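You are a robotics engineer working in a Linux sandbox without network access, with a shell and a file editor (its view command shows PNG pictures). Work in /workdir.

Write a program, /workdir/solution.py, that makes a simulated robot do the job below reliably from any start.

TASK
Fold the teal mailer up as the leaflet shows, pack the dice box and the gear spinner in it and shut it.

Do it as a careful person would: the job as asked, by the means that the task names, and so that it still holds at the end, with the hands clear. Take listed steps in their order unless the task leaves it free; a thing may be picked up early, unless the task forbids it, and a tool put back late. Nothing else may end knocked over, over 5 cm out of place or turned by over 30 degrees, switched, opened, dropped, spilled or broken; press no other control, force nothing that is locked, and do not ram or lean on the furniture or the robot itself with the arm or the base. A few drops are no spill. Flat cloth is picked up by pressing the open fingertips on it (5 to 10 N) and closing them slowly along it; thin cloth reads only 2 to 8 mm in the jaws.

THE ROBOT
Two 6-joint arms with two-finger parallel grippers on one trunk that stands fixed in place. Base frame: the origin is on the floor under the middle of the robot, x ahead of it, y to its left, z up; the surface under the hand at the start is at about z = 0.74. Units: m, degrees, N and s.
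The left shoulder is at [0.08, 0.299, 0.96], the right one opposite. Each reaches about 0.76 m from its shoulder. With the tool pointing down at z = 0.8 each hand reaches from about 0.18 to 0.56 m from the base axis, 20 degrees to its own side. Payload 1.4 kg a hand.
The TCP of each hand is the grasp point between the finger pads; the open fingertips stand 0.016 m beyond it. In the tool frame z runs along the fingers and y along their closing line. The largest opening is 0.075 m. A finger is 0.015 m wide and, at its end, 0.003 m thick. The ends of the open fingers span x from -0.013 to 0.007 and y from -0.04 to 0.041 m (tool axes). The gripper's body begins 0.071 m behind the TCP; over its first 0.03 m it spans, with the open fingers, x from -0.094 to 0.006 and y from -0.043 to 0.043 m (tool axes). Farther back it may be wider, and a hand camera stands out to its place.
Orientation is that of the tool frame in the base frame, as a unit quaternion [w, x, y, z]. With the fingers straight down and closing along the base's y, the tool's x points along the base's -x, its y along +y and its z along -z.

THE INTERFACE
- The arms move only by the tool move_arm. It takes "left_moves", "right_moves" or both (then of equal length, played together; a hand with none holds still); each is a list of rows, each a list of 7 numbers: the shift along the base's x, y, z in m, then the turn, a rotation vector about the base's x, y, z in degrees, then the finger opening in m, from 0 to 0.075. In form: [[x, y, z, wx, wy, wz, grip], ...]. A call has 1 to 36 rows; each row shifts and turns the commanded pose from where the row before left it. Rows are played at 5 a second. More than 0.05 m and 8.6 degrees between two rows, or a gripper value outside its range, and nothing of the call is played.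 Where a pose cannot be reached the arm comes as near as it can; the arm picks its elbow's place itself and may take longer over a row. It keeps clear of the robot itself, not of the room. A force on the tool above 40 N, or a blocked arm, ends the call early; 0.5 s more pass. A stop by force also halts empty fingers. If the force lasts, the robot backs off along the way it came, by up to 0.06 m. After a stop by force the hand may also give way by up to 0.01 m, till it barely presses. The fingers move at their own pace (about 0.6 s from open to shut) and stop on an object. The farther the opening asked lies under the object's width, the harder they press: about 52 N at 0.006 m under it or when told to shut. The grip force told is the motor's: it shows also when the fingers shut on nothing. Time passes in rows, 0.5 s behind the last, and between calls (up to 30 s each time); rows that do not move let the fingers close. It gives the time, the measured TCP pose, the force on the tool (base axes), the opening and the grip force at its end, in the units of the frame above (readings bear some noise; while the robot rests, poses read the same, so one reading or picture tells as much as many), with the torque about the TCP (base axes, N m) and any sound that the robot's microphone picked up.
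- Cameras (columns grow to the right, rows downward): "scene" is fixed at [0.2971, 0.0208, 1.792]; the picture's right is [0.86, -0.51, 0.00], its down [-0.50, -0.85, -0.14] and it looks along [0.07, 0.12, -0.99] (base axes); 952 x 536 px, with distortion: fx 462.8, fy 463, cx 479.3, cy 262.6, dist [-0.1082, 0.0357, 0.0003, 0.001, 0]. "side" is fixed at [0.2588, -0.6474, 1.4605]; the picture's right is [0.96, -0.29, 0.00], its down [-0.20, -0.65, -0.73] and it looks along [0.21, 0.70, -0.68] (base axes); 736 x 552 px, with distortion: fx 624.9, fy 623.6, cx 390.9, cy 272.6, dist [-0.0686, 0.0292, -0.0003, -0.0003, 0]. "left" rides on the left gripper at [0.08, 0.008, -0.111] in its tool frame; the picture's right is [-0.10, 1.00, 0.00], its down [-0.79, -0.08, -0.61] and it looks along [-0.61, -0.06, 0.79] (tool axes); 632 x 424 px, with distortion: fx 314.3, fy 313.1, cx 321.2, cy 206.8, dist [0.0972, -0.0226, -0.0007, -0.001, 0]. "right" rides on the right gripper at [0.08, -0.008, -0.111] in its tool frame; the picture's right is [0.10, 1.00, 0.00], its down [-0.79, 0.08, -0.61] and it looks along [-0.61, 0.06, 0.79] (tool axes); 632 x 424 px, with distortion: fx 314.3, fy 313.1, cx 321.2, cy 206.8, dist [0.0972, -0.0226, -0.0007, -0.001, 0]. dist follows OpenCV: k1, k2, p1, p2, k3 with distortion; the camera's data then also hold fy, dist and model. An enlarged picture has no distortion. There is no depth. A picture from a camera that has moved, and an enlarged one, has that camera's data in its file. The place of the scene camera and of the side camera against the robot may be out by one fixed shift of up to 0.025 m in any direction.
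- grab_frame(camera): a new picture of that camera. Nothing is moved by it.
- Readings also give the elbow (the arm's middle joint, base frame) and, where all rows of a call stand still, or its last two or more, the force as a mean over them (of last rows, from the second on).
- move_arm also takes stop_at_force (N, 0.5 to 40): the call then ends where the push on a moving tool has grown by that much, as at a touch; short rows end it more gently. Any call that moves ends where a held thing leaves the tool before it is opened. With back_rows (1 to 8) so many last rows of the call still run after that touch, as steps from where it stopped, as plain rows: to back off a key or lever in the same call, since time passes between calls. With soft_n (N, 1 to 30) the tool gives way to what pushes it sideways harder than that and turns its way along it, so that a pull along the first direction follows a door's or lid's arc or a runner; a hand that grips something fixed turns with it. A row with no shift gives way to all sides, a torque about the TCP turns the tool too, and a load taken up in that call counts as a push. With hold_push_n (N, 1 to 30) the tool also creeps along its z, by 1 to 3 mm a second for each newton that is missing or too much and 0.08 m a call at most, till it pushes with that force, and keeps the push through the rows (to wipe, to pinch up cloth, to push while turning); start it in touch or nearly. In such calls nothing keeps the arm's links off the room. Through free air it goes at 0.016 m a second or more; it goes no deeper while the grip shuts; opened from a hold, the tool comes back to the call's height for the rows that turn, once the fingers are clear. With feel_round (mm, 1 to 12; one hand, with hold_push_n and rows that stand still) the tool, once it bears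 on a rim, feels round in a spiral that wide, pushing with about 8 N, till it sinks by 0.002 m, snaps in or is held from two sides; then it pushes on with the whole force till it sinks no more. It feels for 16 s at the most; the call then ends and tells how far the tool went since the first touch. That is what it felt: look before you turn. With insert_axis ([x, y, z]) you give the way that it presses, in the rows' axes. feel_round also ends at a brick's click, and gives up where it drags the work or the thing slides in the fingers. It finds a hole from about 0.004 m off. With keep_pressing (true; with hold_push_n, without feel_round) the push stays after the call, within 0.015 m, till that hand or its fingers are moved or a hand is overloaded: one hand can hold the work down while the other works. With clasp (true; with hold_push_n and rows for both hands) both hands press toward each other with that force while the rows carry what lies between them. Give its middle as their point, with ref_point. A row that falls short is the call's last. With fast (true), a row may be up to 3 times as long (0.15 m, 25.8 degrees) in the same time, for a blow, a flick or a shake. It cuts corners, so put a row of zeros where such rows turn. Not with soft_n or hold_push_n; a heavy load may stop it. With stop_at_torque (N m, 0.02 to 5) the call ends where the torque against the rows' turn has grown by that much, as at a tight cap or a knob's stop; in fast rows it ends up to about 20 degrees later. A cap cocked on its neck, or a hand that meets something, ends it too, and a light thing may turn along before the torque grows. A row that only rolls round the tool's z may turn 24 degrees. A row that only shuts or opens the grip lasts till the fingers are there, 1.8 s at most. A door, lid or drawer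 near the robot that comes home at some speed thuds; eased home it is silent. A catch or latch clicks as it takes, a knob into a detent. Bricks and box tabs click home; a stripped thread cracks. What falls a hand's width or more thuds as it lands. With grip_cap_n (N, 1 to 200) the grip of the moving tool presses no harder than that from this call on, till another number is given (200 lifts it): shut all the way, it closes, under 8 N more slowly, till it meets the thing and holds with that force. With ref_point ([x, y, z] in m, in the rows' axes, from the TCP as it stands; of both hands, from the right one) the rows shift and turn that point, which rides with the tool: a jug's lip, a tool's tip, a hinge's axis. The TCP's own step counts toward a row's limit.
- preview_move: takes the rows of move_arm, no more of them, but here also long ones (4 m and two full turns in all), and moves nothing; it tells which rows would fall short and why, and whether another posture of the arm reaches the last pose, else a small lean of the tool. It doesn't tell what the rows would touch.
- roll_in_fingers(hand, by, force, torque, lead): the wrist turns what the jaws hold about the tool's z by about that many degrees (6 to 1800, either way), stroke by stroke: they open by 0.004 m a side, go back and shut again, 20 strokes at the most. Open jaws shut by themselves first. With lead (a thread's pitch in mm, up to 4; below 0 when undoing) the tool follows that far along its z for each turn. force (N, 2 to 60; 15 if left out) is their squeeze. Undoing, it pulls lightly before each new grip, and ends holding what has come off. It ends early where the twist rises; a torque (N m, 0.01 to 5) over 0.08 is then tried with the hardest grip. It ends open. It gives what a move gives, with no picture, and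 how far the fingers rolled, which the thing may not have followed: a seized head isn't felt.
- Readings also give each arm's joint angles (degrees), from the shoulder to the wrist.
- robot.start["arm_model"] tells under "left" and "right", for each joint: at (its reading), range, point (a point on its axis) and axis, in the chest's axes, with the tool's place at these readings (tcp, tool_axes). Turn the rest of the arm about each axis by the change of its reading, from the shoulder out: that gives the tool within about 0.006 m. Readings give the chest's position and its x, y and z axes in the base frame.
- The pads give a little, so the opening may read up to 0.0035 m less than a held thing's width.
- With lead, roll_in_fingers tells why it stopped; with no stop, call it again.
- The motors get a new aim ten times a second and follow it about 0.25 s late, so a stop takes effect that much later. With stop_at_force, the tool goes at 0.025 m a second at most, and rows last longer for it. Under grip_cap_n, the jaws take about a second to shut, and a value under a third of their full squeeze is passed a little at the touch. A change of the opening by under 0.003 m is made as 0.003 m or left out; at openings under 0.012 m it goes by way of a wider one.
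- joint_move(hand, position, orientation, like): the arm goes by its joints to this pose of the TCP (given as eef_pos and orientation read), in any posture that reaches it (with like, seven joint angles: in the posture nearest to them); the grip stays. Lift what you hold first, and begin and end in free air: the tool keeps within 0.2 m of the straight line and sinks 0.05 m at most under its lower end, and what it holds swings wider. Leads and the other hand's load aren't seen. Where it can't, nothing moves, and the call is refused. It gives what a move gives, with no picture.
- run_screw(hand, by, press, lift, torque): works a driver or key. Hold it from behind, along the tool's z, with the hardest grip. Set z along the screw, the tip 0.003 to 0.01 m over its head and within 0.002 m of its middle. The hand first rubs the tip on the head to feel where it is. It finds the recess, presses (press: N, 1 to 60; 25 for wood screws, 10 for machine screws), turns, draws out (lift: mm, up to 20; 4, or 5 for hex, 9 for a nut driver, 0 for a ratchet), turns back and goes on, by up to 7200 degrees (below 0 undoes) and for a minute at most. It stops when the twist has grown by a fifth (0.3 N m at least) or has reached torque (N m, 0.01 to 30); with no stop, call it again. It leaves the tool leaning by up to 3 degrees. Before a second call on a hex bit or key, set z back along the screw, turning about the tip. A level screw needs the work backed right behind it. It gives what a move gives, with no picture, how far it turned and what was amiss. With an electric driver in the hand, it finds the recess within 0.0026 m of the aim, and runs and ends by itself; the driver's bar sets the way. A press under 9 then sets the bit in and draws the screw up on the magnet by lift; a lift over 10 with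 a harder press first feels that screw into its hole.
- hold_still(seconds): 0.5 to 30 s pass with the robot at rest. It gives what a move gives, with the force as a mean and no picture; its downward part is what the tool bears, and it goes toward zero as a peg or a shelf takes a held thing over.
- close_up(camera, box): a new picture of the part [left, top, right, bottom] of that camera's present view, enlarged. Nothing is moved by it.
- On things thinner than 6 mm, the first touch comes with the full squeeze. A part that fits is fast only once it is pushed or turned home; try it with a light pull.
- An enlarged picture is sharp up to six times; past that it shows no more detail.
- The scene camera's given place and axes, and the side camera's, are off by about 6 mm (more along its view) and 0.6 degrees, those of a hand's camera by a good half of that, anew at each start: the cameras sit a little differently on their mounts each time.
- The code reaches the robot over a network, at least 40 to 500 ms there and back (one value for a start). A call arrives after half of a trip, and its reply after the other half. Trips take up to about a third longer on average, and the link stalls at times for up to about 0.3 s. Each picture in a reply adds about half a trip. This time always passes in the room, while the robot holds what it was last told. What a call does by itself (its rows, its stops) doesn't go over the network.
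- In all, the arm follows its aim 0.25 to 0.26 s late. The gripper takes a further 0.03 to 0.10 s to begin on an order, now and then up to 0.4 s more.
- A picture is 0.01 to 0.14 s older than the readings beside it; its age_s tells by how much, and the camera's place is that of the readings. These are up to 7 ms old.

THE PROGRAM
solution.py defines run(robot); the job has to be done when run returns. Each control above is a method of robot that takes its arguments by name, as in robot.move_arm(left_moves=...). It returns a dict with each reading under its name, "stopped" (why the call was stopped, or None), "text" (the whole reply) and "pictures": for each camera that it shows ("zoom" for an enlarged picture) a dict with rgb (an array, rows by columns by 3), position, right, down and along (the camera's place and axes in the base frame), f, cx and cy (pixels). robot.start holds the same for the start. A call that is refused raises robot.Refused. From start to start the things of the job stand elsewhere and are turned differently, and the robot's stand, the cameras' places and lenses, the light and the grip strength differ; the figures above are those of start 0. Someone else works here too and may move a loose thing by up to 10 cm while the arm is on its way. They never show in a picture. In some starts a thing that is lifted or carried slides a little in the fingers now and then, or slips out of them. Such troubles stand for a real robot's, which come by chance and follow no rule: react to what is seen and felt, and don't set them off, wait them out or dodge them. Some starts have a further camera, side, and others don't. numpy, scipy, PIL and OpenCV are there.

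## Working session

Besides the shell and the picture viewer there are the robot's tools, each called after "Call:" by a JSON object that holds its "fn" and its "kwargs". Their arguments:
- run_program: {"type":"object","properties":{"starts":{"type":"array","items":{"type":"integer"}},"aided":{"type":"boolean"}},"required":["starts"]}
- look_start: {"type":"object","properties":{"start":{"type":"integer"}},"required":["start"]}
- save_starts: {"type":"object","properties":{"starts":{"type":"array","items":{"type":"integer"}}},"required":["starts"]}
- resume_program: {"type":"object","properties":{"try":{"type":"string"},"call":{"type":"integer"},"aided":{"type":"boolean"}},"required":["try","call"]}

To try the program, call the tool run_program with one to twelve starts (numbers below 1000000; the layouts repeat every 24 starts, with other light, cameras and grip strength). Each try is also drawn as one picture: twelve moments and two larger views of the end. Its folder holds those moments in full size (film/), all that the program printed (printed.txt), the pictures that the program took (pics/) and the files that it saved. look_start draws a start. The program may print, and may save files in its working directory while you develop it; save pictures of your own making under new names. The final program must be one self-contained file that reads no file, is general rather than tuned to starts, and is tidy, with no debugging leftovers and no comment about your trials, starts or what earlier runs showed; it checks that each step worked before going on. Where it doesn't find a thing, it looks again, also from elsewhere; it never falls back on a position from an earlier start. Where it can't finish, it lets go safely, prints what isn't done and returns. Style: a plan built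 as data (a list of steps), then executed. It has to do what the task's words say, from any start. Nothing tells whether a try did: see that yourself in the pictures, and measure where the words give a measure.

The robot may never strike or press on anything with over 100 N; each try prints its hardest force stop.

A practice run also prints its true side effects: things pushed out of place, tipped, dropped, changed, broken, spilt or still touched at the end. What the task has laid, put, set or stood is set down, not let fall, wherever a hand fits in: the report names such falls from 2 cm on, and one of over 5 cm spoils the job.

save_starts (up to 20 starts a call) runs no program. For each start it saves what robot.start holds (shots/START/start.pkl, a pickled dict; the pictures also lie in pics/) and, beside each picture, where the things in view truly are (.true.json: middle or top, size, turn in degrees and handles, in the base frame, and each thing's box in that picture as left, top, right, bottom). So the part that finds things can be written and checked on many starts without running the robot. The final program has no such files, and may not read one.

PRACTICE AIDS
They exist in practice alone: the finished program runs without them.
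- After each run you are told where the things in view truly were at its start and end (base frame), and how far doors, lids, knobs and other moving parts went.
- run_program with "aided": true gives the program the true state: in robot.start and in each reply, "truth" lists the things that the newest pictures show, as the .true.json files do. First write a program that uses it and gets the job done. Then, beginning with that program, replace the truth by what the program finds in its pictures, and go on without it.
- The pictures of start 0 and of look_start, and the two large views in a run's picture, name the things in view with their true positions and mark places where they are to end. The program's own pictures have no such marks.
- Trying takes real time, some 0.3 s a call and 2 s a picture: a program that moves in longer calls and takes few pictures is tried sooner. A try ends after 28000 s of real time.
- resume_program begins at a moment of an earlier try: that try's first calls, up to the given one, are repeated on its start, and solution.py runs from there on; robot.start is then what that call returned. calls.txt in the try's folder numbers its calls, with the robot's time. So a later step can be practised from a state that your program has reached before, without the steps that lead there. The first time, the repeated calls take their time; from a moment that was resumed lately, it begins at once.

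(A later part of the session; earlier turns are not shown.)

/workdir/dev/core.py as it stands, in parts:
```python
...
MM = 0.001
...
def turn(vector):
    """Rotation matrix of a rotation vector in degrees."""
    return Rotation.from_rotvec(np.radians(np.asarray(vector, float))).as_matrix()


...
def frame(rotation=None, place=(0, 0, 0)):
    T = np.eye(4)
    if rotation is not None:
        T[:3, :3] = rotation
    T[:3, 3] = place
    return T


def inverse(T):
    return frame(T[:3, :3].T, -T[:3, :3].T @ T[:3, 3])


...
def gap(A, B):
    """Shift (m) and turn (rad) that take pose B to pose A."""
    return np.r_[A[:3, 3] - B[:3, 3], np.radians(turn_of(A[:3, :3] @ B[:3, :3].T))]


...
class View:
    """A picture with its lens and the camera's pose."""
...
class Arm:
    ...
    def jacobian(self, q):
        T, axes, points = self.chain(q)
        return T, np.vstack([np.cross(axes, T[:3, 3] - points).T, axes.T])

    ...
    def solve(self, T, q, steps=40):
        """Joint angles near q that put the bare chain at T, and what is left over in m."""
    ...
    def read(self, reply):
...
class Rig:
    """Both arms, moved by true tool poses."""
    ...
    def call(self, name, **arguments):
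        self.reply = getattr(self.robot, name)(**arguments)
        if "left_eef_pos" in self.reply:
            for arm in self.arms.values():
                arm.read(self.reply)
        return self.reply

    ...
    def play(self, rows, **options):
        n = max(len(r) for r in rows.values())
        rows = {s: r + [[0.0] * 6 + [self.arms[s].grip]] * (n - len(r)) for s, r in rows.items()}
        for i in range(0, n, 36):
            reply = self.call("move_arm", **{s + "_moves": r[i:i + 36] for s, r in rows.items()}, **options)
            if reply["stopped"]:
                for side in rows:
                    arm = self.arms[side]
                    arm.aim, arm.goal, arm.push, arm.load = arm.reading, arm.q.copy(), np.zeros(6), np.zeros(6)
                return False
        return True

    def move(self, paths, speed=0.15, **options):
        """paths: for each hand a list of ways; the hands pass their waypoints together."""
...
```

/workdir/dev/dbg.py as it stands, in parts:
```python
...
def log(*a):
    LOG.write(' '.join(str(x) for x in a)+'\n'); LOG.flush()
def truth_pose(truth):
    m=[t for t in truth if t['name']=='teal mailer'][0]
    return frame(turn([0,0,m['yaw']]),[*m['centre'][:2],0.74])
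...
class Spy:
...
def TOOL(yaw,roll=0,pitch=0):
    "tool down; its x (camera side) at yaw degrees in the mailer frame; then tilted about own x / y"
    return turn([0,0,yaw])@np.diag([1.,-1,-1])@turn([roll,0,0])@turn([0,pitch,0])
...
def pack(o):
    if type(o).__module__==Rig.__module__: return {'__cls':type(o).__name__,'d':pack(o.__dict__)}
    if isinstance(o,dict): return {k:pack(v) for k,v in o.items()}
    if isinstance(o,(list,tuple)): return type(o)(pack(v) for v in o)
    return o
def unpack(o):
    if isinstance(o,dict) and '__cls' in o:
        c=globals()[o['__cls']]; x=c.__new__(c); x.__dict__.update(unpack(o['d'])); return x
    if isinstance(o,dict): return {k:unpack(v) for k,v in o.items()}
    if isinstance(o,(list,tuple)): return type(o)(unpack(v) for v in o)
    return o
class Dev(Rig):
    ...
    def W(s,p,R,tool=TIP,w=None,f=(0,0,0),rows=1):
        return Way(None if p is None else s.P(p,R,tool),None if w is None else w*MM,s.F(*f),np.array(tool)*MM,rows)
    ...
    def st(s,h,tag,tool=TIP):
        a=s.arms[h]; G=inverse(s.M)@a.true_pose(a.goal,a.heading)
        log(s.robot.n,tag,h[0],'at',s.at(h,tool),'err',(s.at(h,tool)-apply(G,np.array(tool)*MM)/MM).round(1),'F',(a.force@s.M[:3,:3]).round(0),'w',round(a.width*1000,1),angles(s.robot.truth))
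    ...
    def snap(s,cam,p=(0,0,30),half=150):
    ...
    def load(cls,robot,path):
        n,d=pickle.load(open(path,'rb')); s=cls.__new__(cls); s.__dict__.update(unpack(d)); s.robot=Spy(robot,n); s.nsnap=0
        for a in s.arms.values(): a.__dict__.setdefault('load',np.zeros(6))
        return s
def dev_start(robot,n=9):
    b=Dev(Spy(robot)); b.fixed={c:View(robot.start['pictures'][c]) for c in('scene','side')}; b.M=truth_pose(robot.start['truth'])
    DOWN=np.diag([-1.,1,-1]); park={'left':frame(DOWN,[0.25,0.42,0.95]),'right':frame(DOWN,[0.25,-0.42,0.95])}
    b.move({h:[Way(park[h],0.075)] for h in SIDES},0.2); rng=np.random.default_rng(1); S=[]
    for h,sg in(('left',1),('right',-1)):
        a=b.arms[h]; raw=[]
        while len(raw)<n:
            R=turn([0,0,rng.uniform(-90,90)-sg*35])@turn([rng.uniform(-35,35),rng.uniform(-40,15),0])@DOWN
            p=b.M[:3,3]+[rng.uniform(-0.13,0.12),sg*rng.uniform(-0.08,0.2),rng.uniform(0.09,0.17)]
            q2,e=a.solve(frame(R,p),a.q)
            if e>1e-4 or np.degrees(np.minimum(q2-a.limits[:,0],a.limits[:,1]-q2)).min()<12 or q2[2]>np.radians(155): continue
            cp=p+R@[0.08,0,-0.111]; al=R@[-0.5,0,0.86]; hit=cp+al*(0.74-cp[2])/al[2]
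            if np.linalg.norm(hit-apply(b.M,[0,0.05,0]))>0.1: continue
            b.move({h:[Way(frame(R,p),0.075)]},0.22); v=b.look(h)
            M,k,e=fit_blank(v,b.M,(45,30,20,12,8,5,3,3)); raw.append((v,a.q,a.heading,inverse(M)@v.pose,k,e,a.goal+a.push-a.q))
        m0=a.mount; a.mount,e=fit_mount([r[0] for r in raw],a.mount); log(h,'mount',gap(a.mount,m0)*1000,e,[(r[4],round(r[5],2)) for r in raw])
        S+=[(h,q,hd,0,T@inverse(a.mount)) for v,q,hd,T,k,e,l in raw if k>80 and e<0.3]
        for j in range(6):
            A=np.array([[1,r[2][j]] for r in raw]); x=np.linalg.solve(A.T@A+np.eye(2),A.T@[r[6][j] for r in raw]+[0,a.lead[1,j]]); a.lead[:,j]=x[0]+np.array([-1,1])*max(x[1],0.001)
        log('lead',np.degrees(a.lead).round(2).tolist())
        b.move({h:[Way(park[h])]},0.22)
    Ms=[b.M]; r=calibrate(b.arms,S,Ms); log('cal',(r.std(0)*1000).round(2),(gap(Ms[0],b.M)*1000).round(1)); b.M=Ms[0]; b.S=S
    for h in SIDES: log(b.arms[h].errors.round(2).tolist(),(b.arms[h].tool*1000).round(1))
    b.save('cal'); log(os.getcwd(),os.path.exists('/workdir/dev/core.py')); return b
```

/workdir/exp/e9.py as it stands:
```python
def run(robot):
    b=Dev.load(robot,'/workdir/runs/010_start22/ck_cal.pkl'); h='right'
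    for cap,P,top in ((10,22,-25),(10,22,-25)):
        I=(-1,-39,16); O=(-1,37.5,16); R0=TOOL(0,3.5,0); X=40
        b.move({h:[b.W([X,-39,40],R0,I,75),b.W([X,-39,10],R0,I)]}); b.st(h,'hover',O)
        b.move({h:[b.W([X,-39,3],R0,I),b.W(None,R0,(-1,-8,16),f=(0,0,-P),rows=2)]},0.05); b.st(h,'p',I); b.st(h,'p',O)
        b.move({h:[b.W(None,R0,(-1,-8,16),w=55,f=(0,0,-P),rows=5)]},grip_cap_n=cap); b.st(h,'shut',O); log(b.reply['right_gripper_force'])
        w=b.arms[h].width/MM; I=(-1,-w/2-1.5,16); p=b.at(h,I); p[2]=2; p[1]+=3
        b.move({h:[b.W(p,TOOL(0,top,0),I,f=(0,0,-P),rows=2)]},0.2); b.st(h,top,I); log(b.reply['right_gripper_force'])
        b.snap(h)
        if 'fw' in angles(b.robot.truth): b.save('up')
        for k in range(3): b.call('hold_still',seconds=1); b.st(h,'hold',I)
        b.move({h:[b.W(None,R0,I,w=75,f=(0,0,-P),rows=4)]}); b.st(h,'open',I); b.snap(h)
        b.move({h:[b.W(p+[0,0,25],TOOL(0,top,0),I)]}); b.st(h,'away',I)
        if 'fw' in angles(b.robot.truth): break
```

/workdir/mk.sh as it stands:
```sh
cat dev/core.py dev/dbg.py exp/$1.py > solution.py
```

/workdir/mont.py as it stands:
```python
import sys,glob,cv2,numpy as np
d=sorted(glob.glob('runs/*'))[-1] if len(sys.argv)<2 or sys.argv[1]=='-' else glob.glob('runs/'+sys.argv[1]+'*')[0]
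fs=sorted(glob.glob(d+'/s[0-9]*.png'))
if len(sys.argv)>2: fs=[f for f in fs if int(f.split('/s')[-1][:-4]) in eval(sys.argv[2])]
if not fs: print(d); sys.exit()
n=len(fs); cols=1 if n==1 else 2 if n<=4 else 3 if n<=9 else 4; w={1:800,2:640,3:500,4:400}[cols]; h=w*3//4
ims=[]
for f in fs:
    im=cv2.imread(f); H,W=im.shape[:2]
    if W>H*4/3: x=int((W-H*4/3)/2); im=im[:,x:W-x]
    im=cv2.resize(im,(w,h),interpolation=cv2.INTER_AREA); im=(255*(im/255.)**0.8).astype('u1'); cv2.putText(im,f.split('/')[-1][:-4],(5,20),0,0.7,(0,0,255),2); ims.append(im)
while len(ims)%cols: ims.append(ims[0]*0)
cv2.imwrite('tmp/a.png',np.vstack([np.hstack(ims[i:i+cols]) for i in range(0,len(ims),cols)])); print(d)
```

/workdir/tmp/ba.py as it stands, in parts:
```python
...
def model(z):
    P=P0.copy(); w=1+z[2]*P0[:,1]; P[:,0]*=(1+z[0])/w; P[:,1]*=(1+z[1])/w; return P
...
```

```bash
cd /workdir && cat >> dev/dbg.py <<'E'
def ang(b,name):
    t=[t['now'] for t in b.robot.truth if t['name']=='teal mailer '+name]; return t[0] if t else None
def cs(a): return np.cos(np.radians(a)),np.sin(np.radians(a))
def spring(b,h):
    "force the tool exerts (mailer axes), from the joint lag"
    a=b.arms[h]; qc,_=a.solve(a.aim,a.q); tau=(qc-a.q-a.push)*a.STIFFNESS; T,J=a.jacobian(a.q); Jp=J[:3]+np.cross(J[3:].T,0.016*T[:3,2]).T
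    w=1/np.array([.3,.8,.6,.05,.06,.05]); return (np.linalg.lstsq(Jp.T*w[:,None],tau*w,rcond=None)[0]@b.M[:3,:3]).round(1)
E
cat > exp/e10.py <<'E'
def run(robot):
    b=Dev.load(robot,'/workdir/runs/016_start22/ck_up.pkl'); h='right'
    I=(-1,-39,16); O=(3,15,16); C=(5,0,16); RL=TOOL(180,0,-40); RR=TOOL(0,40,-20); X=40
    b.move({h:[b.W(None,RR,I,w=75),b.W([40,-45,25],TOOL(0,-25,0),I),b.W([X,-125,40],TOOL(0,0,0),O,30),b.W([X,-125,20],RR,O),b.W([X,-120,3],RR,O)]},grip_cap_n=200); b.st(h,'ready',O)
    b.move({'left':[b.W([-35,5,70],RL,C,75),b.W([-35,5,10],RL,C),b.W([-35,5,3],RL,C),b.W(None,RL,C,f=(0,0,-22))]}); b.st('left','hold',C)
    b.move({h:[b.W([X,-102,3],RR,O)]},0.04); b.st(h,'under',O); b.snap(h)
    def arc(a,f=0,r=42):
        c,s=cs(a); return b.W([X,-51.5-r*c-2*s,2+r*s],RR,O,f=(0,f*s,f*c))
    last=5
    for top in (25,45,65,90,105,120,140,160):
        b.move({h:[arc(a,min(4,a/10)) for a in np.arange(last,top,10)]+[arc(top,min(4,top/10))]},0.06); b.st(h,top,O); log('        F',spring(b,h))
        if top in(45,90,140): b.snap(h)
        last=5 if top<100 else top-95; b.move({h:[arc(a,min(2,a/20)) for a in np.arange(top,last,-10)]+[arc(last)]},0.08); b.st(h,'   back',O)
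        if top in (90,120): b.call('hold_still',seconds=10); b.st(h,'   wait',O)
    b.snap(h)
E
sh mk.sh e10
```

```text
(no output)
```

Call:
{"fn": "resume_program", "kwargs": {"try": "016_start22", "call": 44, "aided": true}}

```text
start 22: the program ran to its end; ended at 139 s after 26 calls; force stops 0; side effects: order box is still touched; picture: runs/019_start22/film.png
truly, at the start (base frame, m): teal mailer middle [0.38, 0.037, 0.741], turned -85.0 degrees; dice box middle [0.351, -0.26, 0.749], turned 95.0 degrees; teal mailer inside top [0.384, 0.037, 0.743], turned -85.0 degrees; gear spinner middle [0.537, 0.261, 0.748], turned 26.0 degrees; teal mailer right inner wall middle [0.397, -0.143, 0.741], turned to -0.0 degrees (shut 90.0, open 0.0); teal mailer right wall top middle [0.394, -0.11, 0.741], turned to -0.0 degrees (shut 90.0, open 0.0); teal mailer right outer wall middle [0.391, -0.076, 0.741], turned to -0.0 degrees (shut 90.0, open 0.0); teal mailer right front ear middle [0.309, -0.072, 0.741], turned to -0.0 degrees (shut 90.0, open 0.0); teal mailer right back ear middle [0.47, -0.058, 0.741], turned to 0.0 degrees (shut 90.0, open 0.0); teal mailer front wall middle [0.299, 0.03, 0.741], turned to 0.0 degrees (shut 90.0, open 0.0); teal mailer right lid wing middle [0.551, -0.042, 0.741], turned to 0.0 degrees (shut 90.0, open 0.0); teal mailer back wall middle [0.462, 0.045, 0.741], turned to -0.0 degrees (shut 90.0, open 0.0); teal mailer lid middle [0.542, 0.052, 0.741], turned to -0.0 degrees (shut 90.0, open 0.0); teal mailer left inner wall middle [0.364, 0.217, 0.741], turned to -0.0 degrees (shut 90.0, open 0.0); teal mailer left front ear middle [0.291, 0.132, 0.741], turned to -0.0 degrees (shut 90.0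, open 0.0); teal mailer left outer wall middle [0.37, 0.151, 0.741], turned to -0.0 degrees (shut 90.0, open 0.0)
truly, at the end (base frame, m): teal mailer middle [0.381, 0.037, 0.741], turned -85.0 degrees; dice box middle [0.351, -0.26, 0.749], turned 95.0 degrees; teal mailer inside top [0.385, 0.038, 0.743], turned -85.0 degrees; gear spinner middle [0.537, 0.261, 0.748], turned 26.0 degrees; teal mailer left outer wall middle [0.37, 0.151, 0.742], turned to 0.0 degrees (shut 90.0, open 0.0); teal mailer back wall middle [0.462, 0.045, 0.741], turned to 0.0 degrees (shut 90.0, open 0.0); teal mailer front wall middle [0.3, 0.03, 0.746], turned to 8.4 degrees (shut 90.0, open 0.0); teal mailer left back ear middle [0.451, 0.147, 0.742], turned to 0.0 degrees (shut 90.0, open 0.0); teal mailer left front ear middle [0.291, 0.132, 0.746], turned to 0.0 degrees (shut 90.0, open 0.0); teal mailer left wall top middle [0.367, 0.184, 0.742], turned to -0.0 degrees (shut 90.0, open 0.0); teal mailer right front ear middle [0.31, -0.072, 0.746], turned to 0.0 degrees (shut 90.0, open 0.0); teal mailer right outer wall middle [0.391, -0.076, 0.742], turned to 0.0 degrees (shut 90.0, open 0.0); teal mailer left inner wall middle [0.364, 0.217, 0.742], turned to 0.0 degrees (shut 90.0, open 0.0); teal mailer right wall top middle [0.395, -0.11, 0.742], turned to 0.0 degrees (shut 90.0, open 0.0); teal mailer lid middle [0.542, 0.052, 0.741], turned to -0.0 degrees (shut 90.0, open 0.0); teal mailer right back ear middle [0.471, -0.057, 0.742], turned to 0.0 degrees (shut 90.0, open 0.0)
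truly, parts that move: teal mailer right inner wall turns from 90 (shut) to 0 (open) degrees: -0 at the start, -0 to -0 on the way, 0 at the end; teal mailer right wall top turns from 90 (shut) to 0 (open) degrees: -0 at the start, -0 to -0 on the way, 0 at the end; teal mailer right outer wall turns from 90 (shut) to 0 (open) degrees: -0 at the start, -0 to -0 on the way, 0 at the end; teal mailer right front ear turns from 90 (shut) to 0 (open) degrees: -0 at the start, -0 to -0 on the way, 0 at the end; teal mailer right back ear turns from 90 (shut) to 0 (open) degrees: 0 at the start, 0 to 0 on the way, 0 at the end; teal mailer front wall turns from 90 (shut) to 0 (open) degrees: 0 at the start, 0 to 8.4 on the way, 8.4 at the end; teal mailer right lid wing turns from 90 (shut) to 0 (open) degrees: 0 at the start, 0 to 0 on the way, 0 at the end; teal mailer back wall turns from 90 (shut) to 0 (open) degrees: -0 at the start, -0 to -0 on the way, 0 at the end
```

```bash
cd /workdir && d=$(python3 mont.py) && cut -c1-190 $d/log.txt
```

```text
   !! 45 move_arm  right hand out of reach, approached as far as the arm can: row 12 (row 12: the arm would meet the robot's body; short by 0.003 m and 6.0 degrees)
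45 ready r at [  40.9 -124.4   25.7] err [ 0.3 -4.2 23.6] F [-1.  1. -0.] w 30.1 fw=8 | 381,37,1 y-85 t0
46 hold l at [-38.7  -2.9  -2. ] err [-3.7 -7.9 -5. ] F [-0.  1. 23.] w 75.0 fw=8 | 381,37,0 y-85 t0
47 under r at [  40.9 -108.1   31.1] err [ 0.9 -6.1 28.1] F [ 3. -2. -0.] w 30.1 fw=8 | 381,37,0 y-85 t0
48   snap 1 fw=8 | 381,37,0 y-85 t0
49 25 r at [ 29.6 -85.6  60.9] err [-10.4   4.8  41.2] F [-0.  0. -2.] w 30.1 fw=8 | 381,37,0 y-85 t0
        F [-14.8  29.1 -16.4]
50    back r at [ 44.  -97.6  34.8] err [ 4.2 -3.9 29. ] F [-0.  1.  2.] w 30.1 fw=8 | 381,37,0 y-85 t0
51 45 r at [ 26.8 -67.8  82.6] err [-13.  15.  51.] F [-0. -0. -2.] w 30.1 fw=8 | 381,37,0 y-85 t0
        F [-14.3  29.2 -13.5]
52   snap 2 fw=8 | 381,37,0 y-85 t0
53    back r at [ 43.  -98.1  34.4] err [ 2.8 -4.8 28.6] F [ 0. -1.  1.] w 30.1 fw=8 | 381,37,0 y-85 t0
54 65 r at [ 31.  -52.3  90.6] err [-8.7 19.  50.6] F [-0. -1.  0.] w 30.1 fw=8 | 381,37,0 y-85 t0
        F [-13.6  28.3 -12.8]
55    back r at [ 43.  -98.4  33.2] err [ 2.8 -5.1 27.4] F [-1.  1.  1.] w 30.1 fw=8 | 381,37,0 y-85 t0
56 90 r at [ 36.3 -39.8  86.6] err [-4.1 14.  43.6] F [ 1. -2.  1.] w 30.1 fw=8 | 381,37,0 y-85 t0
        F [-13.3  30.5 -17.5]
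57   snap 3 fw=8 | 381,37,0 y-85 t0
58    back r at [ 43.6 -96.3  35.2] err [ 3.6 -2.8 29.5] F [0. 1. 1.] w 30.1 fw=8 | 381,37,0 y-85 t0
59    wait r at [ 44.  -97.4  34.1] err [ 4.  -3.9 28.4] F [-0. -0.  2.] w 30.1 fw=8 | 381,37,0 y-85 t0
60 105 r at [ 39.8 -31.8  80.8] err [-0.6 11.1 39.3] F [ 1. -1.  1.] w 30.1 fw=8 | 381,37,0 y-85 t0
        F [-13.   30.6 -19.1]
61    back r at [ 43.8 -97.7  38.4] err [ 3.8 -4.5 29.1] F [-1. -0.  1.] w 30.1 fw=8 | 381,37,0 y-85 t0
62 120 r at [ 41.7 -26.   72.1] err [ 1.8  6.2 33.7] F [ 0. -2.  0.] w 30.1 fw=8 | 381,37,0 y-85 t0
        F [-12.7  31.  -21.7]
63    back r at [ 42.  -93.7  50.1] err [ 1.5 -3.  31.3] F [1. 1. 1.] w 30.1 fw=8 | 381,37,0 y-85 t0
64    wait r at [ 42.1 -94.7  49.6] err [ 1.6 -4.  30.8] F [0. 0. 1.] w 30.1 fw=8 | 381,37,0 y-85 t0
65 140 r at [ 46.4 -23.2  54.3] err [ 6.5 -2.7 25.2] F [ 2. -1.  0.] w 30.1 fw=8 | 381,37,0 y-85 t0
        F [-12.5  31.6 -25.9]
66   snap 4 fw=8 | 381,37,0 y-85 t0
67    back r at [ 41.4 -86.   63. ] err [ 1.  -3.1 32.3] F [-0. -0.  2.] w 30.1 fw=8 | 381,37,0 y-85 t0
68 160 r at [ 47.9 -24.1  45.4] err [  8.  -11.5  29. ] F [ 8. -9. 10.] w 29.9 fw=8 | 381,37,0 y-85 t0
        F [-13.1  34.7 -33.4]
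69    back r at [ 42.  -72.7  72.2] err [ 2.1 -1.7 32.1] F [-3.  2. -0.] w 30.1 fw=8 | 381,37,0 y-85 t0
70   snap 5 fw=8 | 381,37,0 y-85 t0
```

```bash
cd /workdir && python3 - <<'E'
s=open('dev/core.py').read()
s=s.replace('''            if reply["stopped"]:
''','''            if reply["stopped"] or "out of reach" in reply["text"]:
''')
open('dev/core.py','w').write(s)
s=open('exp/e10.py').read()
s=s.replace("O=(3,15,16)","O=(-1,37.5,16)").replace("TOOL(0,40,-20); X=40","TOOL(0,40,0); X=55").replace("O,30)","O,75)").replace("-35,5,","-55,5,").replace("-120,3]","-120,2.5]")
open('exp/e10.py','w').write(s)
E
sh mk.sh e10
```

```text
(no output)
```

Call:
{"fn": "resume_program", "kwargs": {"try": "016_start22", "call": 44, "aided": true}}

```text
start 22: the program ran to its end; ended at 139 s after 26 calls; force stops 0; side effects: order box is still touched; picture: runs/020_start22/film.png
truly, at the start (base frame, m): teal mailer middle [0.38, 0.037, 0.741], turned -85.0 degrees; dice box middle [0.351, -0.26, 0.749], turned 95.0 degrees; teal mailer inside top [0.384, 0.037, 0.743], turned -85.0 degrees; gear spinner middle [0.537, 0.261, 0.748], turned 26.0 degrees; teal mailer right inner wall middle [0.397, -0.143, 0.741], turned to -0.0 degrees (shut 90.0, open 0.0); teal mailer right wall top middle [0.394, -0.11, 0.741], turned to -0.0 degrees (shut 90.0, open 0.0); teal mailer right outer wall middle [0.391, -0.076, 0.741], turned to -0.0 degrees (shut 90.0, open 0.0); teal mailer right front ear middle [0.309, -0.072, 0.741], turned to -0.0 degrees (shut 90.0, open 0.0); teal mailer right back ear middle [0.47, -0.058, 0.741], turned to 0.0 degrees (shut 90.0, open 0.0); teal mailer front wall middle [0.299, 0.03, 0.741], turned to 0.0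 degrees (shut 90.0, open 0.0); teal mailer right lid wing middle [0.551, -0.042, 0.741], turned to 0.0 degrees (shut 90.0, open 0.0); teal mailer back wall middle [0.462, 0.045, 0.741], turned to -0.0 degrees (shut 90.0, open 0.0); teal mailer lid middle [0.542, 0.052, 0.741], turned to -0.0 degrees (shut 90.0, open 0.0); teal mailer left inner wall middle [0.364, 0.217, 0.741], turned to -0.0 degrees (shut 90.0, open 0.0); teal mailer left front ear middle [0.291, 0.132, 0.741], turned to -0.0 degrees (shut 90.0, open 0.0); teal mailer left outer wall middle [0.37, 0.151, 0.741], turned to -0.0 degrees (shut 90.0, open 0.0)
truly, at the end (base frame, m): teal mailer middle [0.393, 0.04, 0.741], turned -78.0 degrees; dice box middle [0.351, -0.26, 0.749], turned 95.0 degrees; teal mailer inside top [0.397, 0.041, 0.743], turned -78.0 degrees; gear spinner middle [0.537, 0.261, 0.748], turned 26.0 degrees; teal mailer left outer wall middle [0.369, 0.152, 0.742], turned to 0.0 degrees (shut 90.0, open 0.0); teal mailer right front ear middle [0.346, -0.075, 0.764], turned to 0.0 degrees (shut 90.0, open 0.0); teal mailer front wall middle [0.324, 0.025, 0.765], turned to 50.7 degrees (shut 90.0, open 0.0); teal mailer left wall top middle [0.362, 0.185, 0.742], turned to -0.0 degrees (shut 90.0, open 0.0); teal mailer left back ear middle [0.451, 0.157, 0.742], turned to 0.0 degrees (shut 90.0, open 0.0); teal mailer left front ear middle [0.302, 0.125, 0.763], turned to -4.4 degrees (shut 90.0, open 0.0); teal mailer back wall middle [0.473, 0.057, 0.742], turned to 0.0 degrees (shut 90.0, open 0.0); teal mailer left inner wall middle [0.355, 0.217, 0.742], turned to -0.0 degrees (shut 90.0, open 0.0); teal mailer right outer wall middle [0.417, -0.071, 0.742], turned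 to 0.1 degrees (shut 90.0, open 0.0); teal mailer right wall top middle [0.424, -0.105, 0.742], turned to 0.0 degrees (shut 90.0, open 0.0); teal mailer left lid wing middle [0.532, 0.166, 0.742], turned to 0.0 degrees (shut 90.0, open 0.0); teal mailer right inner wall middle [0.431, -0.137, 0.742], turned to 0.0 degrees (shut 90.0, open 0.0)
truly, parts that move: teal mailer right inner wall turns from 90 (shut) to 0 (open) degrees: -0 at the start, -0 to -0 on the way, 0 at the end; teal mailer right wall top turns from 90 (shut) to 0 (open) degrees: -0 at the start, -0 to -0 on the way, 0 at the end; teal mailer right outer wall turns from 90 (shut) to 0 (open) degrees: -0 at the start, -0 to 0.1 on the way, 0.1 at the end; teal mailer right front ear turns from 90 (shut) to 0 (open) degrees: -0 at the start, -0 to -0 on the way, 0 at the end; teal mailer right back ear turns from 90 (shut) to 0 (open) degrees: 0 at the start, 0 to 0.1 on the way, 0.1 at the end; teal mailer front wall turns from 90 (shut) to 0 (open) degrees: 0 at the start, 0 to 90.8 on the way, 50.7 at the end; teal mailer right lid wing turns from 90 (shut) to 0 (open) degrees: 0 at the start, 0 to 0 on the way, 0 at the end; teal mailer back wall turns from 90 (shut) to 0 (open) degrees: -0 at the start, -0 to -0 on the way, 0 at the end
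```

```bash
cd /workdir && d=$(python3 mont.py) && cut -c1-190 $d/log.txt
```

```text
45 ready r at [  54.5 -121.7    1.3] err [-1.  -1.4 -0.3] F [-0.  0.  1.] w 75.0 fw=8 | 381,37,1 y-85 t0
46 hold l at [-61.7   0.4  -2.3] err [-6.7 -4.6 -5.3] F [ 0. -0. 22.] w 75.0 fw=8 | 381,37,0 y-85 t0
47 under r at [  55.  -106.2    2.1] err [-0.  -4.2 -0.9] F [ 1. -3. -0.] w 75.0 fw=9 | 381,37,0 y-85 t0
48   snap 1 fw=9 | 381,37,0 y-85 t0
49 25 r at [ 57.2 -96.9  16.9] err [ 2.2 -6.5 -2.8] F [-2. -3. -3.] w 75.0 fw=27 | 381,37,0 y-84 t0
        F [-0.   3.2  1.2]
50    back r at [  58.3 -101.     2. ] err [ 3.2 -7.6 -3.7] F [ 1. -2.  3.] w 75.0 fw=13 | 381,37,0 y-84 t0
51 45 r at [ 57.7 -85.6  30.5] err [ 2.8 -2.9 -1.1] F [ 2. -4. -3.] w 75.0 fw=44 | 381,37,0 y-84 t0
        F [-0.5  4.1  2.3]
52   snap 2 fw=44 | 381,37,0 y-84 t0
53    back r at [ 55.8 -96.9   5.4] err [ 0.8 -3.4 -0.3] F [ 1. -0.  1.] w 75.0 fw=20 | 381,37,0 y-84 t0
54 65 r at [ 55.7 -74.3  35.3] err [ 0.7 -3.2 -4.8] F [-1. -3. -5.] w 75.0 fw=55 | 382,37,1 y-84 t0
        F [0.2 3.6 2.8]
55    back r at [ 56.2 -94.2   5.5] err [ 1.2 -0.7 -0.2] F [ 0. -0.  1.] w 75.0 fw=25 | 382,37,0 y-84 t0
56 90 r at [ 54.5 -57.3  40. ] err [-0.9 -3.5 -3. ] F [ 2. -5. -2.] w 75.0 fw=78 | 382,37,0 y-84 t0
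        F [0.3 4.4 1.3]
57   snap 3 fw=78 | 382,37,0 y-84 t0
58    back r at [ 57.1 -93.7   6.1] err [ 2.1 -0.2  0.4] F [ 0. -1.  2.] w 75.0 fw=38 | 382,37,0 y-84 t0
59    wait r at [ 57.1 -93.7   6.1] err [ 2.1 -0.2  0.4] F [0. 0. 1.] w 75.0 fw=38 | 382,37,0 y-84 t0
60 105 r at [ 52.  -48.5  40.4] err [-3.4 -5.7 -1.2] F [ 2. -7.  3.] w 75.0 fw=89 lfe=-14 | 383,37,0 y-83 t0
        F [ 0.9  5.7 -1.4]
61    back r at [ 57.4 -91.7  10.5] err [2.4 1.5 1.2] F [ 0. -0.  1.] w 75.0 fw=44 lfe=-2 | 383,37,0 y-83 t0
62 120 r at [ 54.1 -46.5  31.7] err [ -1.1 -14.1  -6. ] F [  2. -10.   3.] w 75.0 fw=89 lfe=-12 | 384,37,0 y-83 t0
        F [ 0.9  7.  -2.2]
63    back r at [ 58.8 -88.8  19. ] err [3.3 1.9 0.2] F [ 2. -1.  1.] w 75.0 fw=47 lfe=-4 | 384,37,0 y-83 t0
64    wait r at [ 59.1 -89.7  18.6] err [ 3.8  0.9 -0.6] F [ 1. -1.  0.] w 75.0 fw=47 lfe=-4 | 384,37,0 y-83 t0
65 140 r at [ 57.  -36.1  26.8] err [  2.1 -15.6  -2.2] F [ 3. -9.  7.] w 75.0 fw=91 lfe=-9 | 390,39,0 y-79 t0
        F [ 0.3  6.9 -3.1]
66   snap 4 fw=91 lfe=-9 | 390,39,0 y-79 t0
67    back r at [ 56.8 -80.4  34.4] err [1.4 2.5 3.5] F [0. 0. 1.] w 75.0 fw=50 lfe=-4 | 390,39,0 y-79 t0
68 160 r at [ 57.  -33.1  21.3] err [  2.1 -20.4   4.9] F [ 13. -18.  15.] w 75.0 fw=90 lfe=-4 | 393,40,0 y-78 t0
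        F [ 0.4  9.1 -7. ]
69    back r at [ 56.1 -69.6  41.1] err [1.1 1.4 1. ] F [-2.  1. -2.] w 75.0 fw=51 lfe=-4 | 393,40,0 y-78 t0
70   snap 5 fw=51 lfe=-4 | 393,40,0 y-78 t0
```

```bash
cd /workdir
cat >> dev/dbg.py <<'E'
import glob
def _call(s,name,**kw):
    r=Rig.call(s,name,**kw); auto(s); return r
def auto(s):
    os.makedirs('ck',exist_ok=True)
    pickle.dump((s.robot.n,s.robot.truth,pack({k:v for k,v in s.__dict__.items() if k not in('robot','fixed','reply')})),open(f'ck/{s.robot.n}.pkl','wb'))
Dev.call=_call
def resume(robot,run,n):
    d=glob.glob(f'/workdir/runs/{run}*')[0]; m=max(k for k in (int(os.path.basename(f)[:-4]) for f in glob.glob(d+'/ck/*.pkl')) if k<=n)
    _,truth,st=pickle.load(open(f'{d}/ck/{m}.pkl','rb')); s=Dev.__new__(Dev); s.__dict__.update(unpack(st)); s.robot=Spy(robot,n); s.robot.truth=truth; s.nsnap=0
    s0=pickle.load(open(f'/workdir/shots/{int(d.split("start")[-1])}/start.pkl','rb')); s.fixed={c:View(s0['pictures'][c]) for c in('scene','side') if c in s0['pictures']}
    return s
def retruth(b):
    "set the mailer frame from the truth, keeping the calibration's offset"
    T=fine_truth(b.robot.truth)
    b.M=b.D@T
def fine_truth(truth):
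    m=[t for t in truth if t['name']=='teal mailer'][0]; T=truth_pose(truth)
    ref={'right outer wall':(83.2,0),'left outer wall':(-83.2,0),'front wall':(0,-51.5),'back wall':(0,51.5)}
    A=[(0,0)]; B=[m['centre'][:2]]
    for t in truth:
        if t['name'][12:] in ref: A.append(np.array(ref[t['name'][12:]])*MM); B.append(t['pivot'][:2])
    A=np.array(A,float); B=np.array(B,float); R=T[:2,:2]; a=(A-A.mean(0))@R.T; c=B-B.mean(0)
    d=(a[:,0]*c[:,1]-a[:,1]*c[:,0]).sum()/((a*a).sum()+0.01); R=turn([0,0,m['yaw']+np.degrees(d)])
    return frame(R,[*(B.mean(0)-R[:2,:2]@A.mean(0)),0.74])
E
python3 - <<'E'
s=open('dev/dbg.py').read()
s=s.replace("(gap(Ms[0],b.M)*1000).round(1)); b.M=Ms[0]","(gap(Ms[0],b.M)*1000).round(1)); b.D=Ms[0]@inverse(fine_truth(robot.start['truth'])); b.M=Ms[0]")
open('dev/dbg.py','w').write(s)
E
cat > exp/e10.py <<'E'
def run(robot):
    b=Dev.load(robot,'/workdir/runs/016_start22/ck_up.pkl'); h='right'
    b.D=b.M@inverse(frame(turn([0,0,-84.8]),[0.38,0.0372,0.74]))
    I=(-1,-39,16); O=(-1,37.5,16); C=(5,0,16); RL=TOOL(180,0,-40); RR=TOOL(0,40,0); X=55
    b.move({h:[b.W(None,RR,I,w=75),b.W([40,-45,25],TOOL(0,-25,0),I),b.W([X,-125,40],TOOL(0,0,0),O,75),b.W([X,-125,20],RR,O),b.W([X,-120,2.5],RR,O)]},grip_cap_n=200)
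    b.move({'left':[b.W([-55,5,70],RL,C,75),b.W([-55,5,10],RL,C),b.W([-55,5,3],RL,C),b.W(None,RL,C,f=(0,0,-22))]})
    b.move({h:[b.W([X,-102,3],RR,O)]},0.04)
    def arc(a,f=0,r=42):
        c,s=cs(a); return b.W([X,-51.5-r*c-2*s,2+r*s],RR,O,f=(0,f*s,f*c))
    def go(a0,top,f=4):
        b.move({h:[arc(a,min(f,a/10)) for a in np.arange(a0,top,10)]+[arc(top,f)]},0.08); b.st(h,top,O); log('        F',spring(b,h))
    def back(top,last):
        b.move({h:[arc(a,min(2,a/20)) for a in np.arange(top,last,-10)]+[arc(last)]},0.1); b.st(h,'   back',O)
    go(5,85); back(85,10); go(10,85); back(85,10); go(10,85); b.call('hold_still',seconds=20); b.st(h,'   wait',O);log('        F',spring(b,h)); back(85,10)
    b.call('hold_still',seconds=10); b.st(h,'   wait',O); retruth(b)
    X=10; O=(-1,-3,16); RR=TOOL(0,30,0)
    b.move({h:[b.W([40,-110,20],TOOL(0,30,0),(-1,37.5,16)),b.W([X,-110,20],RR,O,0),b.W([X,-100,15],RR,O,0)],'left':[b.W([-55,5,15],RL,C,0,rows=4),b.W([-10,42,15],RL,C),b.W([-10,42,3],RL,C),b.W(None,RL,C,f=(0,0,-22))]})
    last=20
    for top in (110,130,150,170):
        go(last,top); b.snap(h); last=top-90; back(top,last)
E
sh mk.sh e10
```

```text
(no output)
```

Call:
{"fn": "resume_program", "kwargs": {"try": "016_start22", "call": 44, "aided": true}}

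```text
start 22: the program ran to its end; ended at 141 s after 24 calls; force stops 0; side effects: order box is still touched; order box front is still touched; picture: runs/021_start22/film.png
truly, at the start (base frame, m): teal mailer middle [0.38, 0.037, 0.741], turned -85.0 degrees; dice box middle [0.351, -0.26, 0.749], turned 95.0 degrees; teal mailer inside top [0.384, 0.037, 0.743], turned -85.0 degrees; gear spinner middle [0.537, 0.261, 0.748], turned 26.0 degrees; teal mailer right inner wall middle [0.397, -0.143, 0.741], turned to -0.0 degrees (shut 90.0, open 0.0); teal mailer right wall top middle [0.394, -0.11, 0.741], turned to -0.0 degrees (shut 90.0, open 0.0); teal mailer right outer wall middle [0.391, -0.076, 0.741], turned to -0.0 degrees (shut 90.0, open 0.0); teal mailer right front ear middle [0.309, -0.072, 0.741], turned to -0.0 degrees (shut 90.0, open 0.0); teal mailer right back ear middle [0.47, -0.058, 0.741], turned to 0.0 degrees (shut 90.0, open 0.0); teal mailer front wall middle [0.299, 0.03, 0.741], turned to 0.0 degrees (shut 90.0, open 0.0); teal mailer right lid wing middle [0.551, -0.042, 0.741], turned to 0.0 degrees (shut 90.0, open 0.0); teal mailer back wall middle [0.462, 0.045, 0.741], turned to -0.0 degrees (shut 90.0, open 0.0); teal mailer lid middle [0.542, 0.052, 0.741], turned to -0.0 degrees (shut 90.0, open 0.0); teal mailer left inner wall middle [0.364, 0.217, 0.741], turned to -0.0 degrees (shut 90.0, open 0.0); teal mailer left front ear middle [0.291, 0.132, 0.741], turned to -0.0 degrees (shut 90.0, open 0.0); teal mailer left outer wall middle [0.37, 0.151, 0.741], turned to -0.0 degrees (shut 90.0, open 0.0)
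truly, at the end (base frame, m): teal mailer middle [0.389, 0.055, 0.741], turned -81.0 degrees; dice box middle [0.351, -0.26, 0.749], turned 95.0 degrees; teal mailer inside top [0.393, 0.055, 0.743], turned -81.0 degrees; gear spinner middle [0.537, 0.261, 0.748], turned 26.0 degrees; teal mailer back wall middle [0.47, 0.067, 0.742], turned to 0.0 degrees (shut 90.0, open 0.0); teal mailer front wall middle [0.323, 0.044, 0.768], turned to 60.0 degrees (shut 90.0, open 0.0); teal mailer right front ear middle [0.34, -0.057, 0.767], turned to 0.0 degrees (shut 90.0, open 0.0); teal mailer left back ear middle [0.453, 0.168, 0.742], turned to 0.1 degrees (shut 90.0, open 0.0); teal mailer left outer wall middle [0.372, 0.167, 0.742], turned to 0.1 degrees (shut 90.0, open 0.0); teal mailer right back ear middle [0.485, -0.034, 0.742], turned to 0.3 degrees (shut 90.0, open 0.0); teal mailer lid middle [0.55, 0.08, 0.742], turned to 0.0 degrees (shut 90.0, open 0.0); teal mailer right outer wall middle [0.407, -0.058, 0.742], turned to 0.0 degrees (shut 90.0, open 0.0); teal mailer left front ear middle [0.308, 0.145, 0.766], turned to -1.3 degrees (shut 90.0, open 0.0); teal mailer left lid wing middle [0.535, 0.173, 0.742], turned to 0.0 degrees (shut 90.0, open 0.0); teal mailer left wall top middle [0.366, 0.201, 0.742], turned to 0.0 degrees (shut 90.0, open 0.0); teal mailer right wall top middle [0.412, -0.092, 0.742], turned to 0.0 degrees (shut 90.0, open 0.0)
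truly, parts that move: teal mailer right inner wall turns from 90 (shut) to 0 (open) degrees: -0 at the start, -0 to -0 on the way, 0 at the end; teal mailer right wall top turns from 90 (shut) to 0 (open) degrees: -0 at the start, -0 to -0 on the way, 0 at the end; teal mailer right outer wall turns from 90 (shut) to 0 (open) degrees: -0 at the start, -0 to 0.3 on the way, 0 at the end; teal mailer right front ear turns from 90 (shut) to 0 (open) degrees: -0 at the start, -0 to -0 on the way, 0 at the end; teal mailer right back ear turns from 90 (shut) to 0 (open) degrees: 0 at the start, 0 to 0.3 on the way, 0.3 at the end; teal mailer front wall turns from 90 (shut) to 0 (open) degrees: 0 at the start, 0 to 85.2 on the way, 60 at the end; teal mailer right lid wing turns from 90 (shut) to 0 (open) degrees: 0 at the start, 0 to 0 on the way, 0 at the end; teal mailer back wall turns from 90 (shut) to 0 (open) degrees: -0 at the start, -0 to 0.1 on the way, 0 at the end
```

```bash
cd /workdir && d=$(python3 mont.py) && cut -c1-190 $d/log.txt
```

```text
48 85 r at [ 57.5 -57.6  44. ] err [ 2.3 -0.3  0.6] F [ 2. -5. -1.] w 75.0 fw=82 | 381,37,0 y-84 t0
        F [-0.4  4.   1.2]
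49    back r at [ 56.2 -92.1  10.7] err [1.2 1.1 1.4] F [0. 0. 0.] w 75.0 fw=40 | 381,37,0 y-84 t0
50 85 r at [ 50.9 -56.3  43.6] err [-4.5  1.1  0.8] F [ 0. -4.  1.] w 75.0 fw=84 | 381,37,0 y-84 t0
        F [0.7 3.7 0.8]
51    back r at [ 56.3 -93.9   9.7] err [ 1.3 -0.7  0.4] F [ 0. -0.  1.] w 75.0 fw=42 lfe=-1 | 381,37,0 y-84 t0
52 85 r at [ 48.9 -55.   44.5] err [-6.5  2.4  1.7] F [ 0. -4. -0.] w 75.0 fw=85 lfe=-3 | 381,37,0 y-84 t0
        F [1.  3.6 0.3]
53    wait r at [ 48.8 -53.9  45. ] err [-6.5  3.4  1.8] F [ 0. -5. -1.] w 75.0 fw=85 lfe=-3 | 382,37,0 y-84 t0
        F [0.8 3.3 0.6]
54    back r at [ 58.2 -92.5  10.8] err [3.2 0.7 1.5] F [0. 0. 1.] w 75.0 fw=49 lfe=-1 | 382,37,0 y-84 t0
55    wait r at [ 58.4 -93.3  10.5] err [ 3.4 -0.1  1.2] F [ 0. -0.  1.] w 75.0 fw=49 lfe=-1 | 382,37,0 y-84 t0
57 110 r at [ 13.7 -66.4  44.6] err [  3.7 -27.4   3.1] F [  2. -13.  11.] w 2.6 fw=68 lfe=-1 | 378,50,0 y-83 t0
        F [ 0.  12.5 -8.2]
58   snap 1 fw=68 lfe=-1 | 378,50,0 y-83 t0
59    back r at [ 13.6 -80.4  37.9] err [ 3.1 11.5 22.5] F [ 3. -3. 10.] w 2.6 fw=55 lfe=-1 | 378,50,0 y-83 t0
   !! 60 move_arm  right hand out of reach, approached as far as the arm can: row 11 (row 11: the arm would meet the other arm; short by 0.007 m and 1.0 degrees)
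60 130 r at [ 14.4 -65.8  44.8] err [-0.  0.  0.] F [  4. -15.  11.] w 2.6 fw=67 lfe=-1 | 379,50,0 y-83 t0
        F [-0.1 -0.1  0.1]
61   snap 2 fw=67 lfe=-1 | 379,50,0 y-83 t0
   !! 62 move_arm  right hand out of reach, approached as far as the arm can: row 1 (row 1: the arm would meet the other arm; short by 0.019 m and 2.0 degrees)
62    back r at [ 14.4 -65.8  44.8] err [-0.  0.  0.] F [  3. -14.  12.] w 2.6 fw=67 lfe=-1 | 379,50,0 y-83 t0
   !! 63 move_arm  right hand out of reach, approached as far as the arm can: row 4 (row 4: the arm would meet the other arm; short by 0.003 m and 0.0 degrees)
63 150 r at [ 14.6 -59.8  43.1] err [ 0. -0. -0.] F [  3. -14.   8.] w 2.6 fw=60 lfe=-1 | 388,54,0 y-81 t0
        F [-0.   0.   0.1]
64   snap 3 fw=60 lfe=-1 | 388,54,0 y-81 t0
   !! 65 move_arm  right hand out of reach, approached as far as the arm can: row 1 (row 1: the arm would meet the other arm; short by 0.018 m and 2.0 degrees)
65    back r at [ 13.9 -59.3  42.9] err [ 0.  0. -0.] F [  5. -15.   8.] w 2.6 fw=60 lfe=-1 | 389,54,0 y-81 t0
   !! 66 move_arm  right hand out of reach, approached as far as the arm can: row 1 (row 1: the arm would meet the other arm; short by 0.01 m and 2.0 degrees)
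66 170 r at [ 13.9 -59.3  42.9] err [ 0.  0. -0.] F [  4. -15.   9.] w 2.6 fw=60 lfe=-1 | 389,54,0 y-81 t0
        F [0.1 0.  0.1]
67   snap 4 fw=60 lfe=-1 | 389,54,0 y-81 t0
   !! 68 move_arm  right hand out of reach, approached as far as the arm can: row 1 (row 1: the arm would meet the other arm; short by 0.021 m and 2.0 degrees)
68    back r at [ 14.  -59.2  42.9] err [ 0.  0. -0.] F [  5. -16.   8.] w 2.6 fw=60 lfe=-1 | 389,55,0 y-81 t0
```

```bash
cd /workdir
cat > exp/e11.py <<'E'
def run(robot):
    b=resume(robot,'021',55); h='right'; retruth(b)
    C=(5,0,16); RL=TOOL(180,0,-40)
    X=22; O=(-1,-3,16); RR=TOOL(0,30,0)
    def arc(a,f=0,r=45):
        c,s=cs(a); return b.W([X,-51.5-r*c-2*s,2+r*s],RR,O,f=(0,f*s,f*c-f*0.5*s))
    def go(a0,top,f=4):
        b.move({h:[arc(a,min(f,a/15)) for a in np.arange(a0,top,10)]+[arc(top,f)]},0.08); b.st(h,top,O); log('        F',spring(b,h))
    def back(top,last):
        b.move({h:[arc(a,0) for a in np.arange(top,last,-10)]+[arc(last)]},0.1); b.st(h,'   back',O)
    b.move({'left':[b.W([-55,5,15],RL,C),b.W([-55,95,15],RL,C),b.W([15,125,15],RL,C),b.W([15,125,3],RL,C),b.W(None,RL,C,f=(0,0,-25))]})
    b.move({h:[b.W([40,-115,15],TOOL(0,30,0),(-1,37.5,16)),b.W([X,-112,15],RR,O,0),b.W([X,-100,15],RR,O,0)]})
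    last=20
    for top in (110,130,150,175):
        go(last,top); b.snap(h); last=top-95; back(top,last)
E
sh mk.sh e11
```

```text
(no output)
```

Call:
{"fn": "resume_program", "kwargs": {"try": "021_start22", "call": 55, "aided": true}}

```text
start 22: the program ran to its end; ended at 154 s after 14 calls; force stops 1, the hardest at 41 N; side effects: order box is still touched; order box front is still touched; order box back is still touched; picture: runs/022_start22/film.png
truly, at the start (base frame, m): teal mailer middle [0.38, 0.037, 0.741], turned -85.0 degrees; dice box middle [0.351, -0.26, 0.749], turned 95.0 degrees; teal mailer inside top [0.384, 0.037, 0.743], turned -85.0 degrees; gear spinner middle [0.537, 0.261, 0.748], turned 26.0 degrees; teal mailer right inner wall middle [0.397, -0.143, 0.741], turned to -0.0 degrees (shut 90.0, open 0.0); teal mailer right wall top middle [0.394, -0.11, 0.741], turned to -0.0 degrees (shut 90.0, open 0.0); teal mailer right outer wall middle [0.391, -0.076, 0.741], turned to -0.0 degrees (shut 90.0, open 0.0); teal mailer right front ear middle [0.309, -0.072, 0.741], turned to -0.0 degrees (shut 90.0, open 0.0); teal mailer right back ear middle [0.47, -0.058, 0.741], turned to 0.0 degrees (shut 90.0, open 0.0); teal mailer front wall middle [0.299, 0.03, 0.741], turned to 0.0 degrees (shut 90.0, open 0.0); teal mailer right lid wing middle [0.551, -0.042, 0.741], turned to 0.0 degrees (shut 90.0, open 0.0); teal mailer back wall middle [0.462, 0.045, 0.741], turned to -0.0 degrees (shut 90.0, open 0.0); teal mailer lid middle [0.542, 0.052, 0.741], turned to -0.0 degrees (shut 90.0, open 0.0); teal mailer left inner wall middle [0.364, 0.217, 0.741], turned to -0.0 degrees (shut 90.0, open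 0.0); teal mailer left front ear middle [0.291, 0.132, 0.741], turned to -0.0 degrees (shut 90.0, open 0.0); teal mailer left outer wall middle [0.37, 0.151, 0.741], turned to -0.0 degrees (shut 90.0, open 0.0)
truly, at the end (base frame, m): teal mailer middle [0.427, 0.052, 0.75], turned -82.0 degrees; dice box middle [0.351, -0.26, 0.749], turned 95.0 degrees; teal mailer inside top [0.431, 0.053, 0.751], turned -82.0 degrees; gear spinner middle [0.537, 0.261, 0.748], turned 26.0 degrees; teal mailer back wall middle [0.508, 0.064, 0.744], turned to 5.6 degrees (shut 90.0, open 0.0); teal mailer front wall middle [0.358, 0.042, 0.78], turned to 46.5 degrees (shut 90.0, open 0.0); teal mailer right front ear middle [0.373, -0.06, 0.777], turned to 0.0 degrees (shut 90.0, open 0.0); teal mailer right back ear middle [0.521, -0.038, 0.742], turned to 1.2 degrees (shut 90.0, open 0.0); teal mailer lid middle [0.587, 0.075, 0.743], turned to 0.8 degrees (shut 90.0, open 0.0); teal mailer right outer wall middle [0.443, -0.061, 0.748], turned to 0.8 degrees (shut 90.0, open 0.0); teal mailer right lid wing middle [0.601, -0.018, 0.742], turned to 1.2 degrees (shut 90.0, open 0.0); teal mailer left back ear middle [0.491, 0.165, 0.746], turned to 0.8 degrees (shut 90.0, open 0.0); teal mailer left front ear middle [0.344, 0.143, 0.781], turned to -1.3 degrees (shut 90.0, open 0.0); teal mailer right wall top middle [0.448, -0.094, 0.748], turned to -0.0 degrees (shut 90.0, open 0.0); teal mailer left outer wall middle [0.41, 0.165, 0.753], turned to 0.0 degrees (shut 90.0, open 0.0); teal mailer left lid wing middle [0.574, 0.169, 0.745], turned to 0.6 degrees (shut 90.0, open 0.0)
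truly, parts that move: teal mailer right inner wall turns from 90 (shut) to 0 (open) degrees: -0 at the start, -0 to -0 on the way, 0 at the end; teal mailer right wall top turns from 90 (shut) to 0 (open) degrees: -0 at the start, -0 to -0 on the way, -0 at the end; teal mailer right outer wall turns from 90 (shut) to 0 (open) degrees: -0 at the start, -0 to 0.8 on the way, 0.8 at the end; teal mailer right front ear turns from 90 (shut) to 0 (open) degrees: -0 at the start, -0 to -0 on the way, 0 at the end; teal mailer right back ear turns from 90 (shut) to 0 (open) degrees: 0 at the start, 0 to 1.2 on the way, 1.2 at the end; teal mailer front wall turns from 90 (shut) to 0 (open) degrees: 0 at the start, 0 to 85.2 on the way, 46.5 at the end; teal mailer right lid wing turns from 90 (shut) to 0 (open) degrees: 0 at the start, 0 to 1.2 on the way, 1.2 at the end; teal mailer back wall turns from 90 (shut) to 0 (open) degrees: -0 at the start, -0 to 5.6 on the way, 5.6 at the end
```

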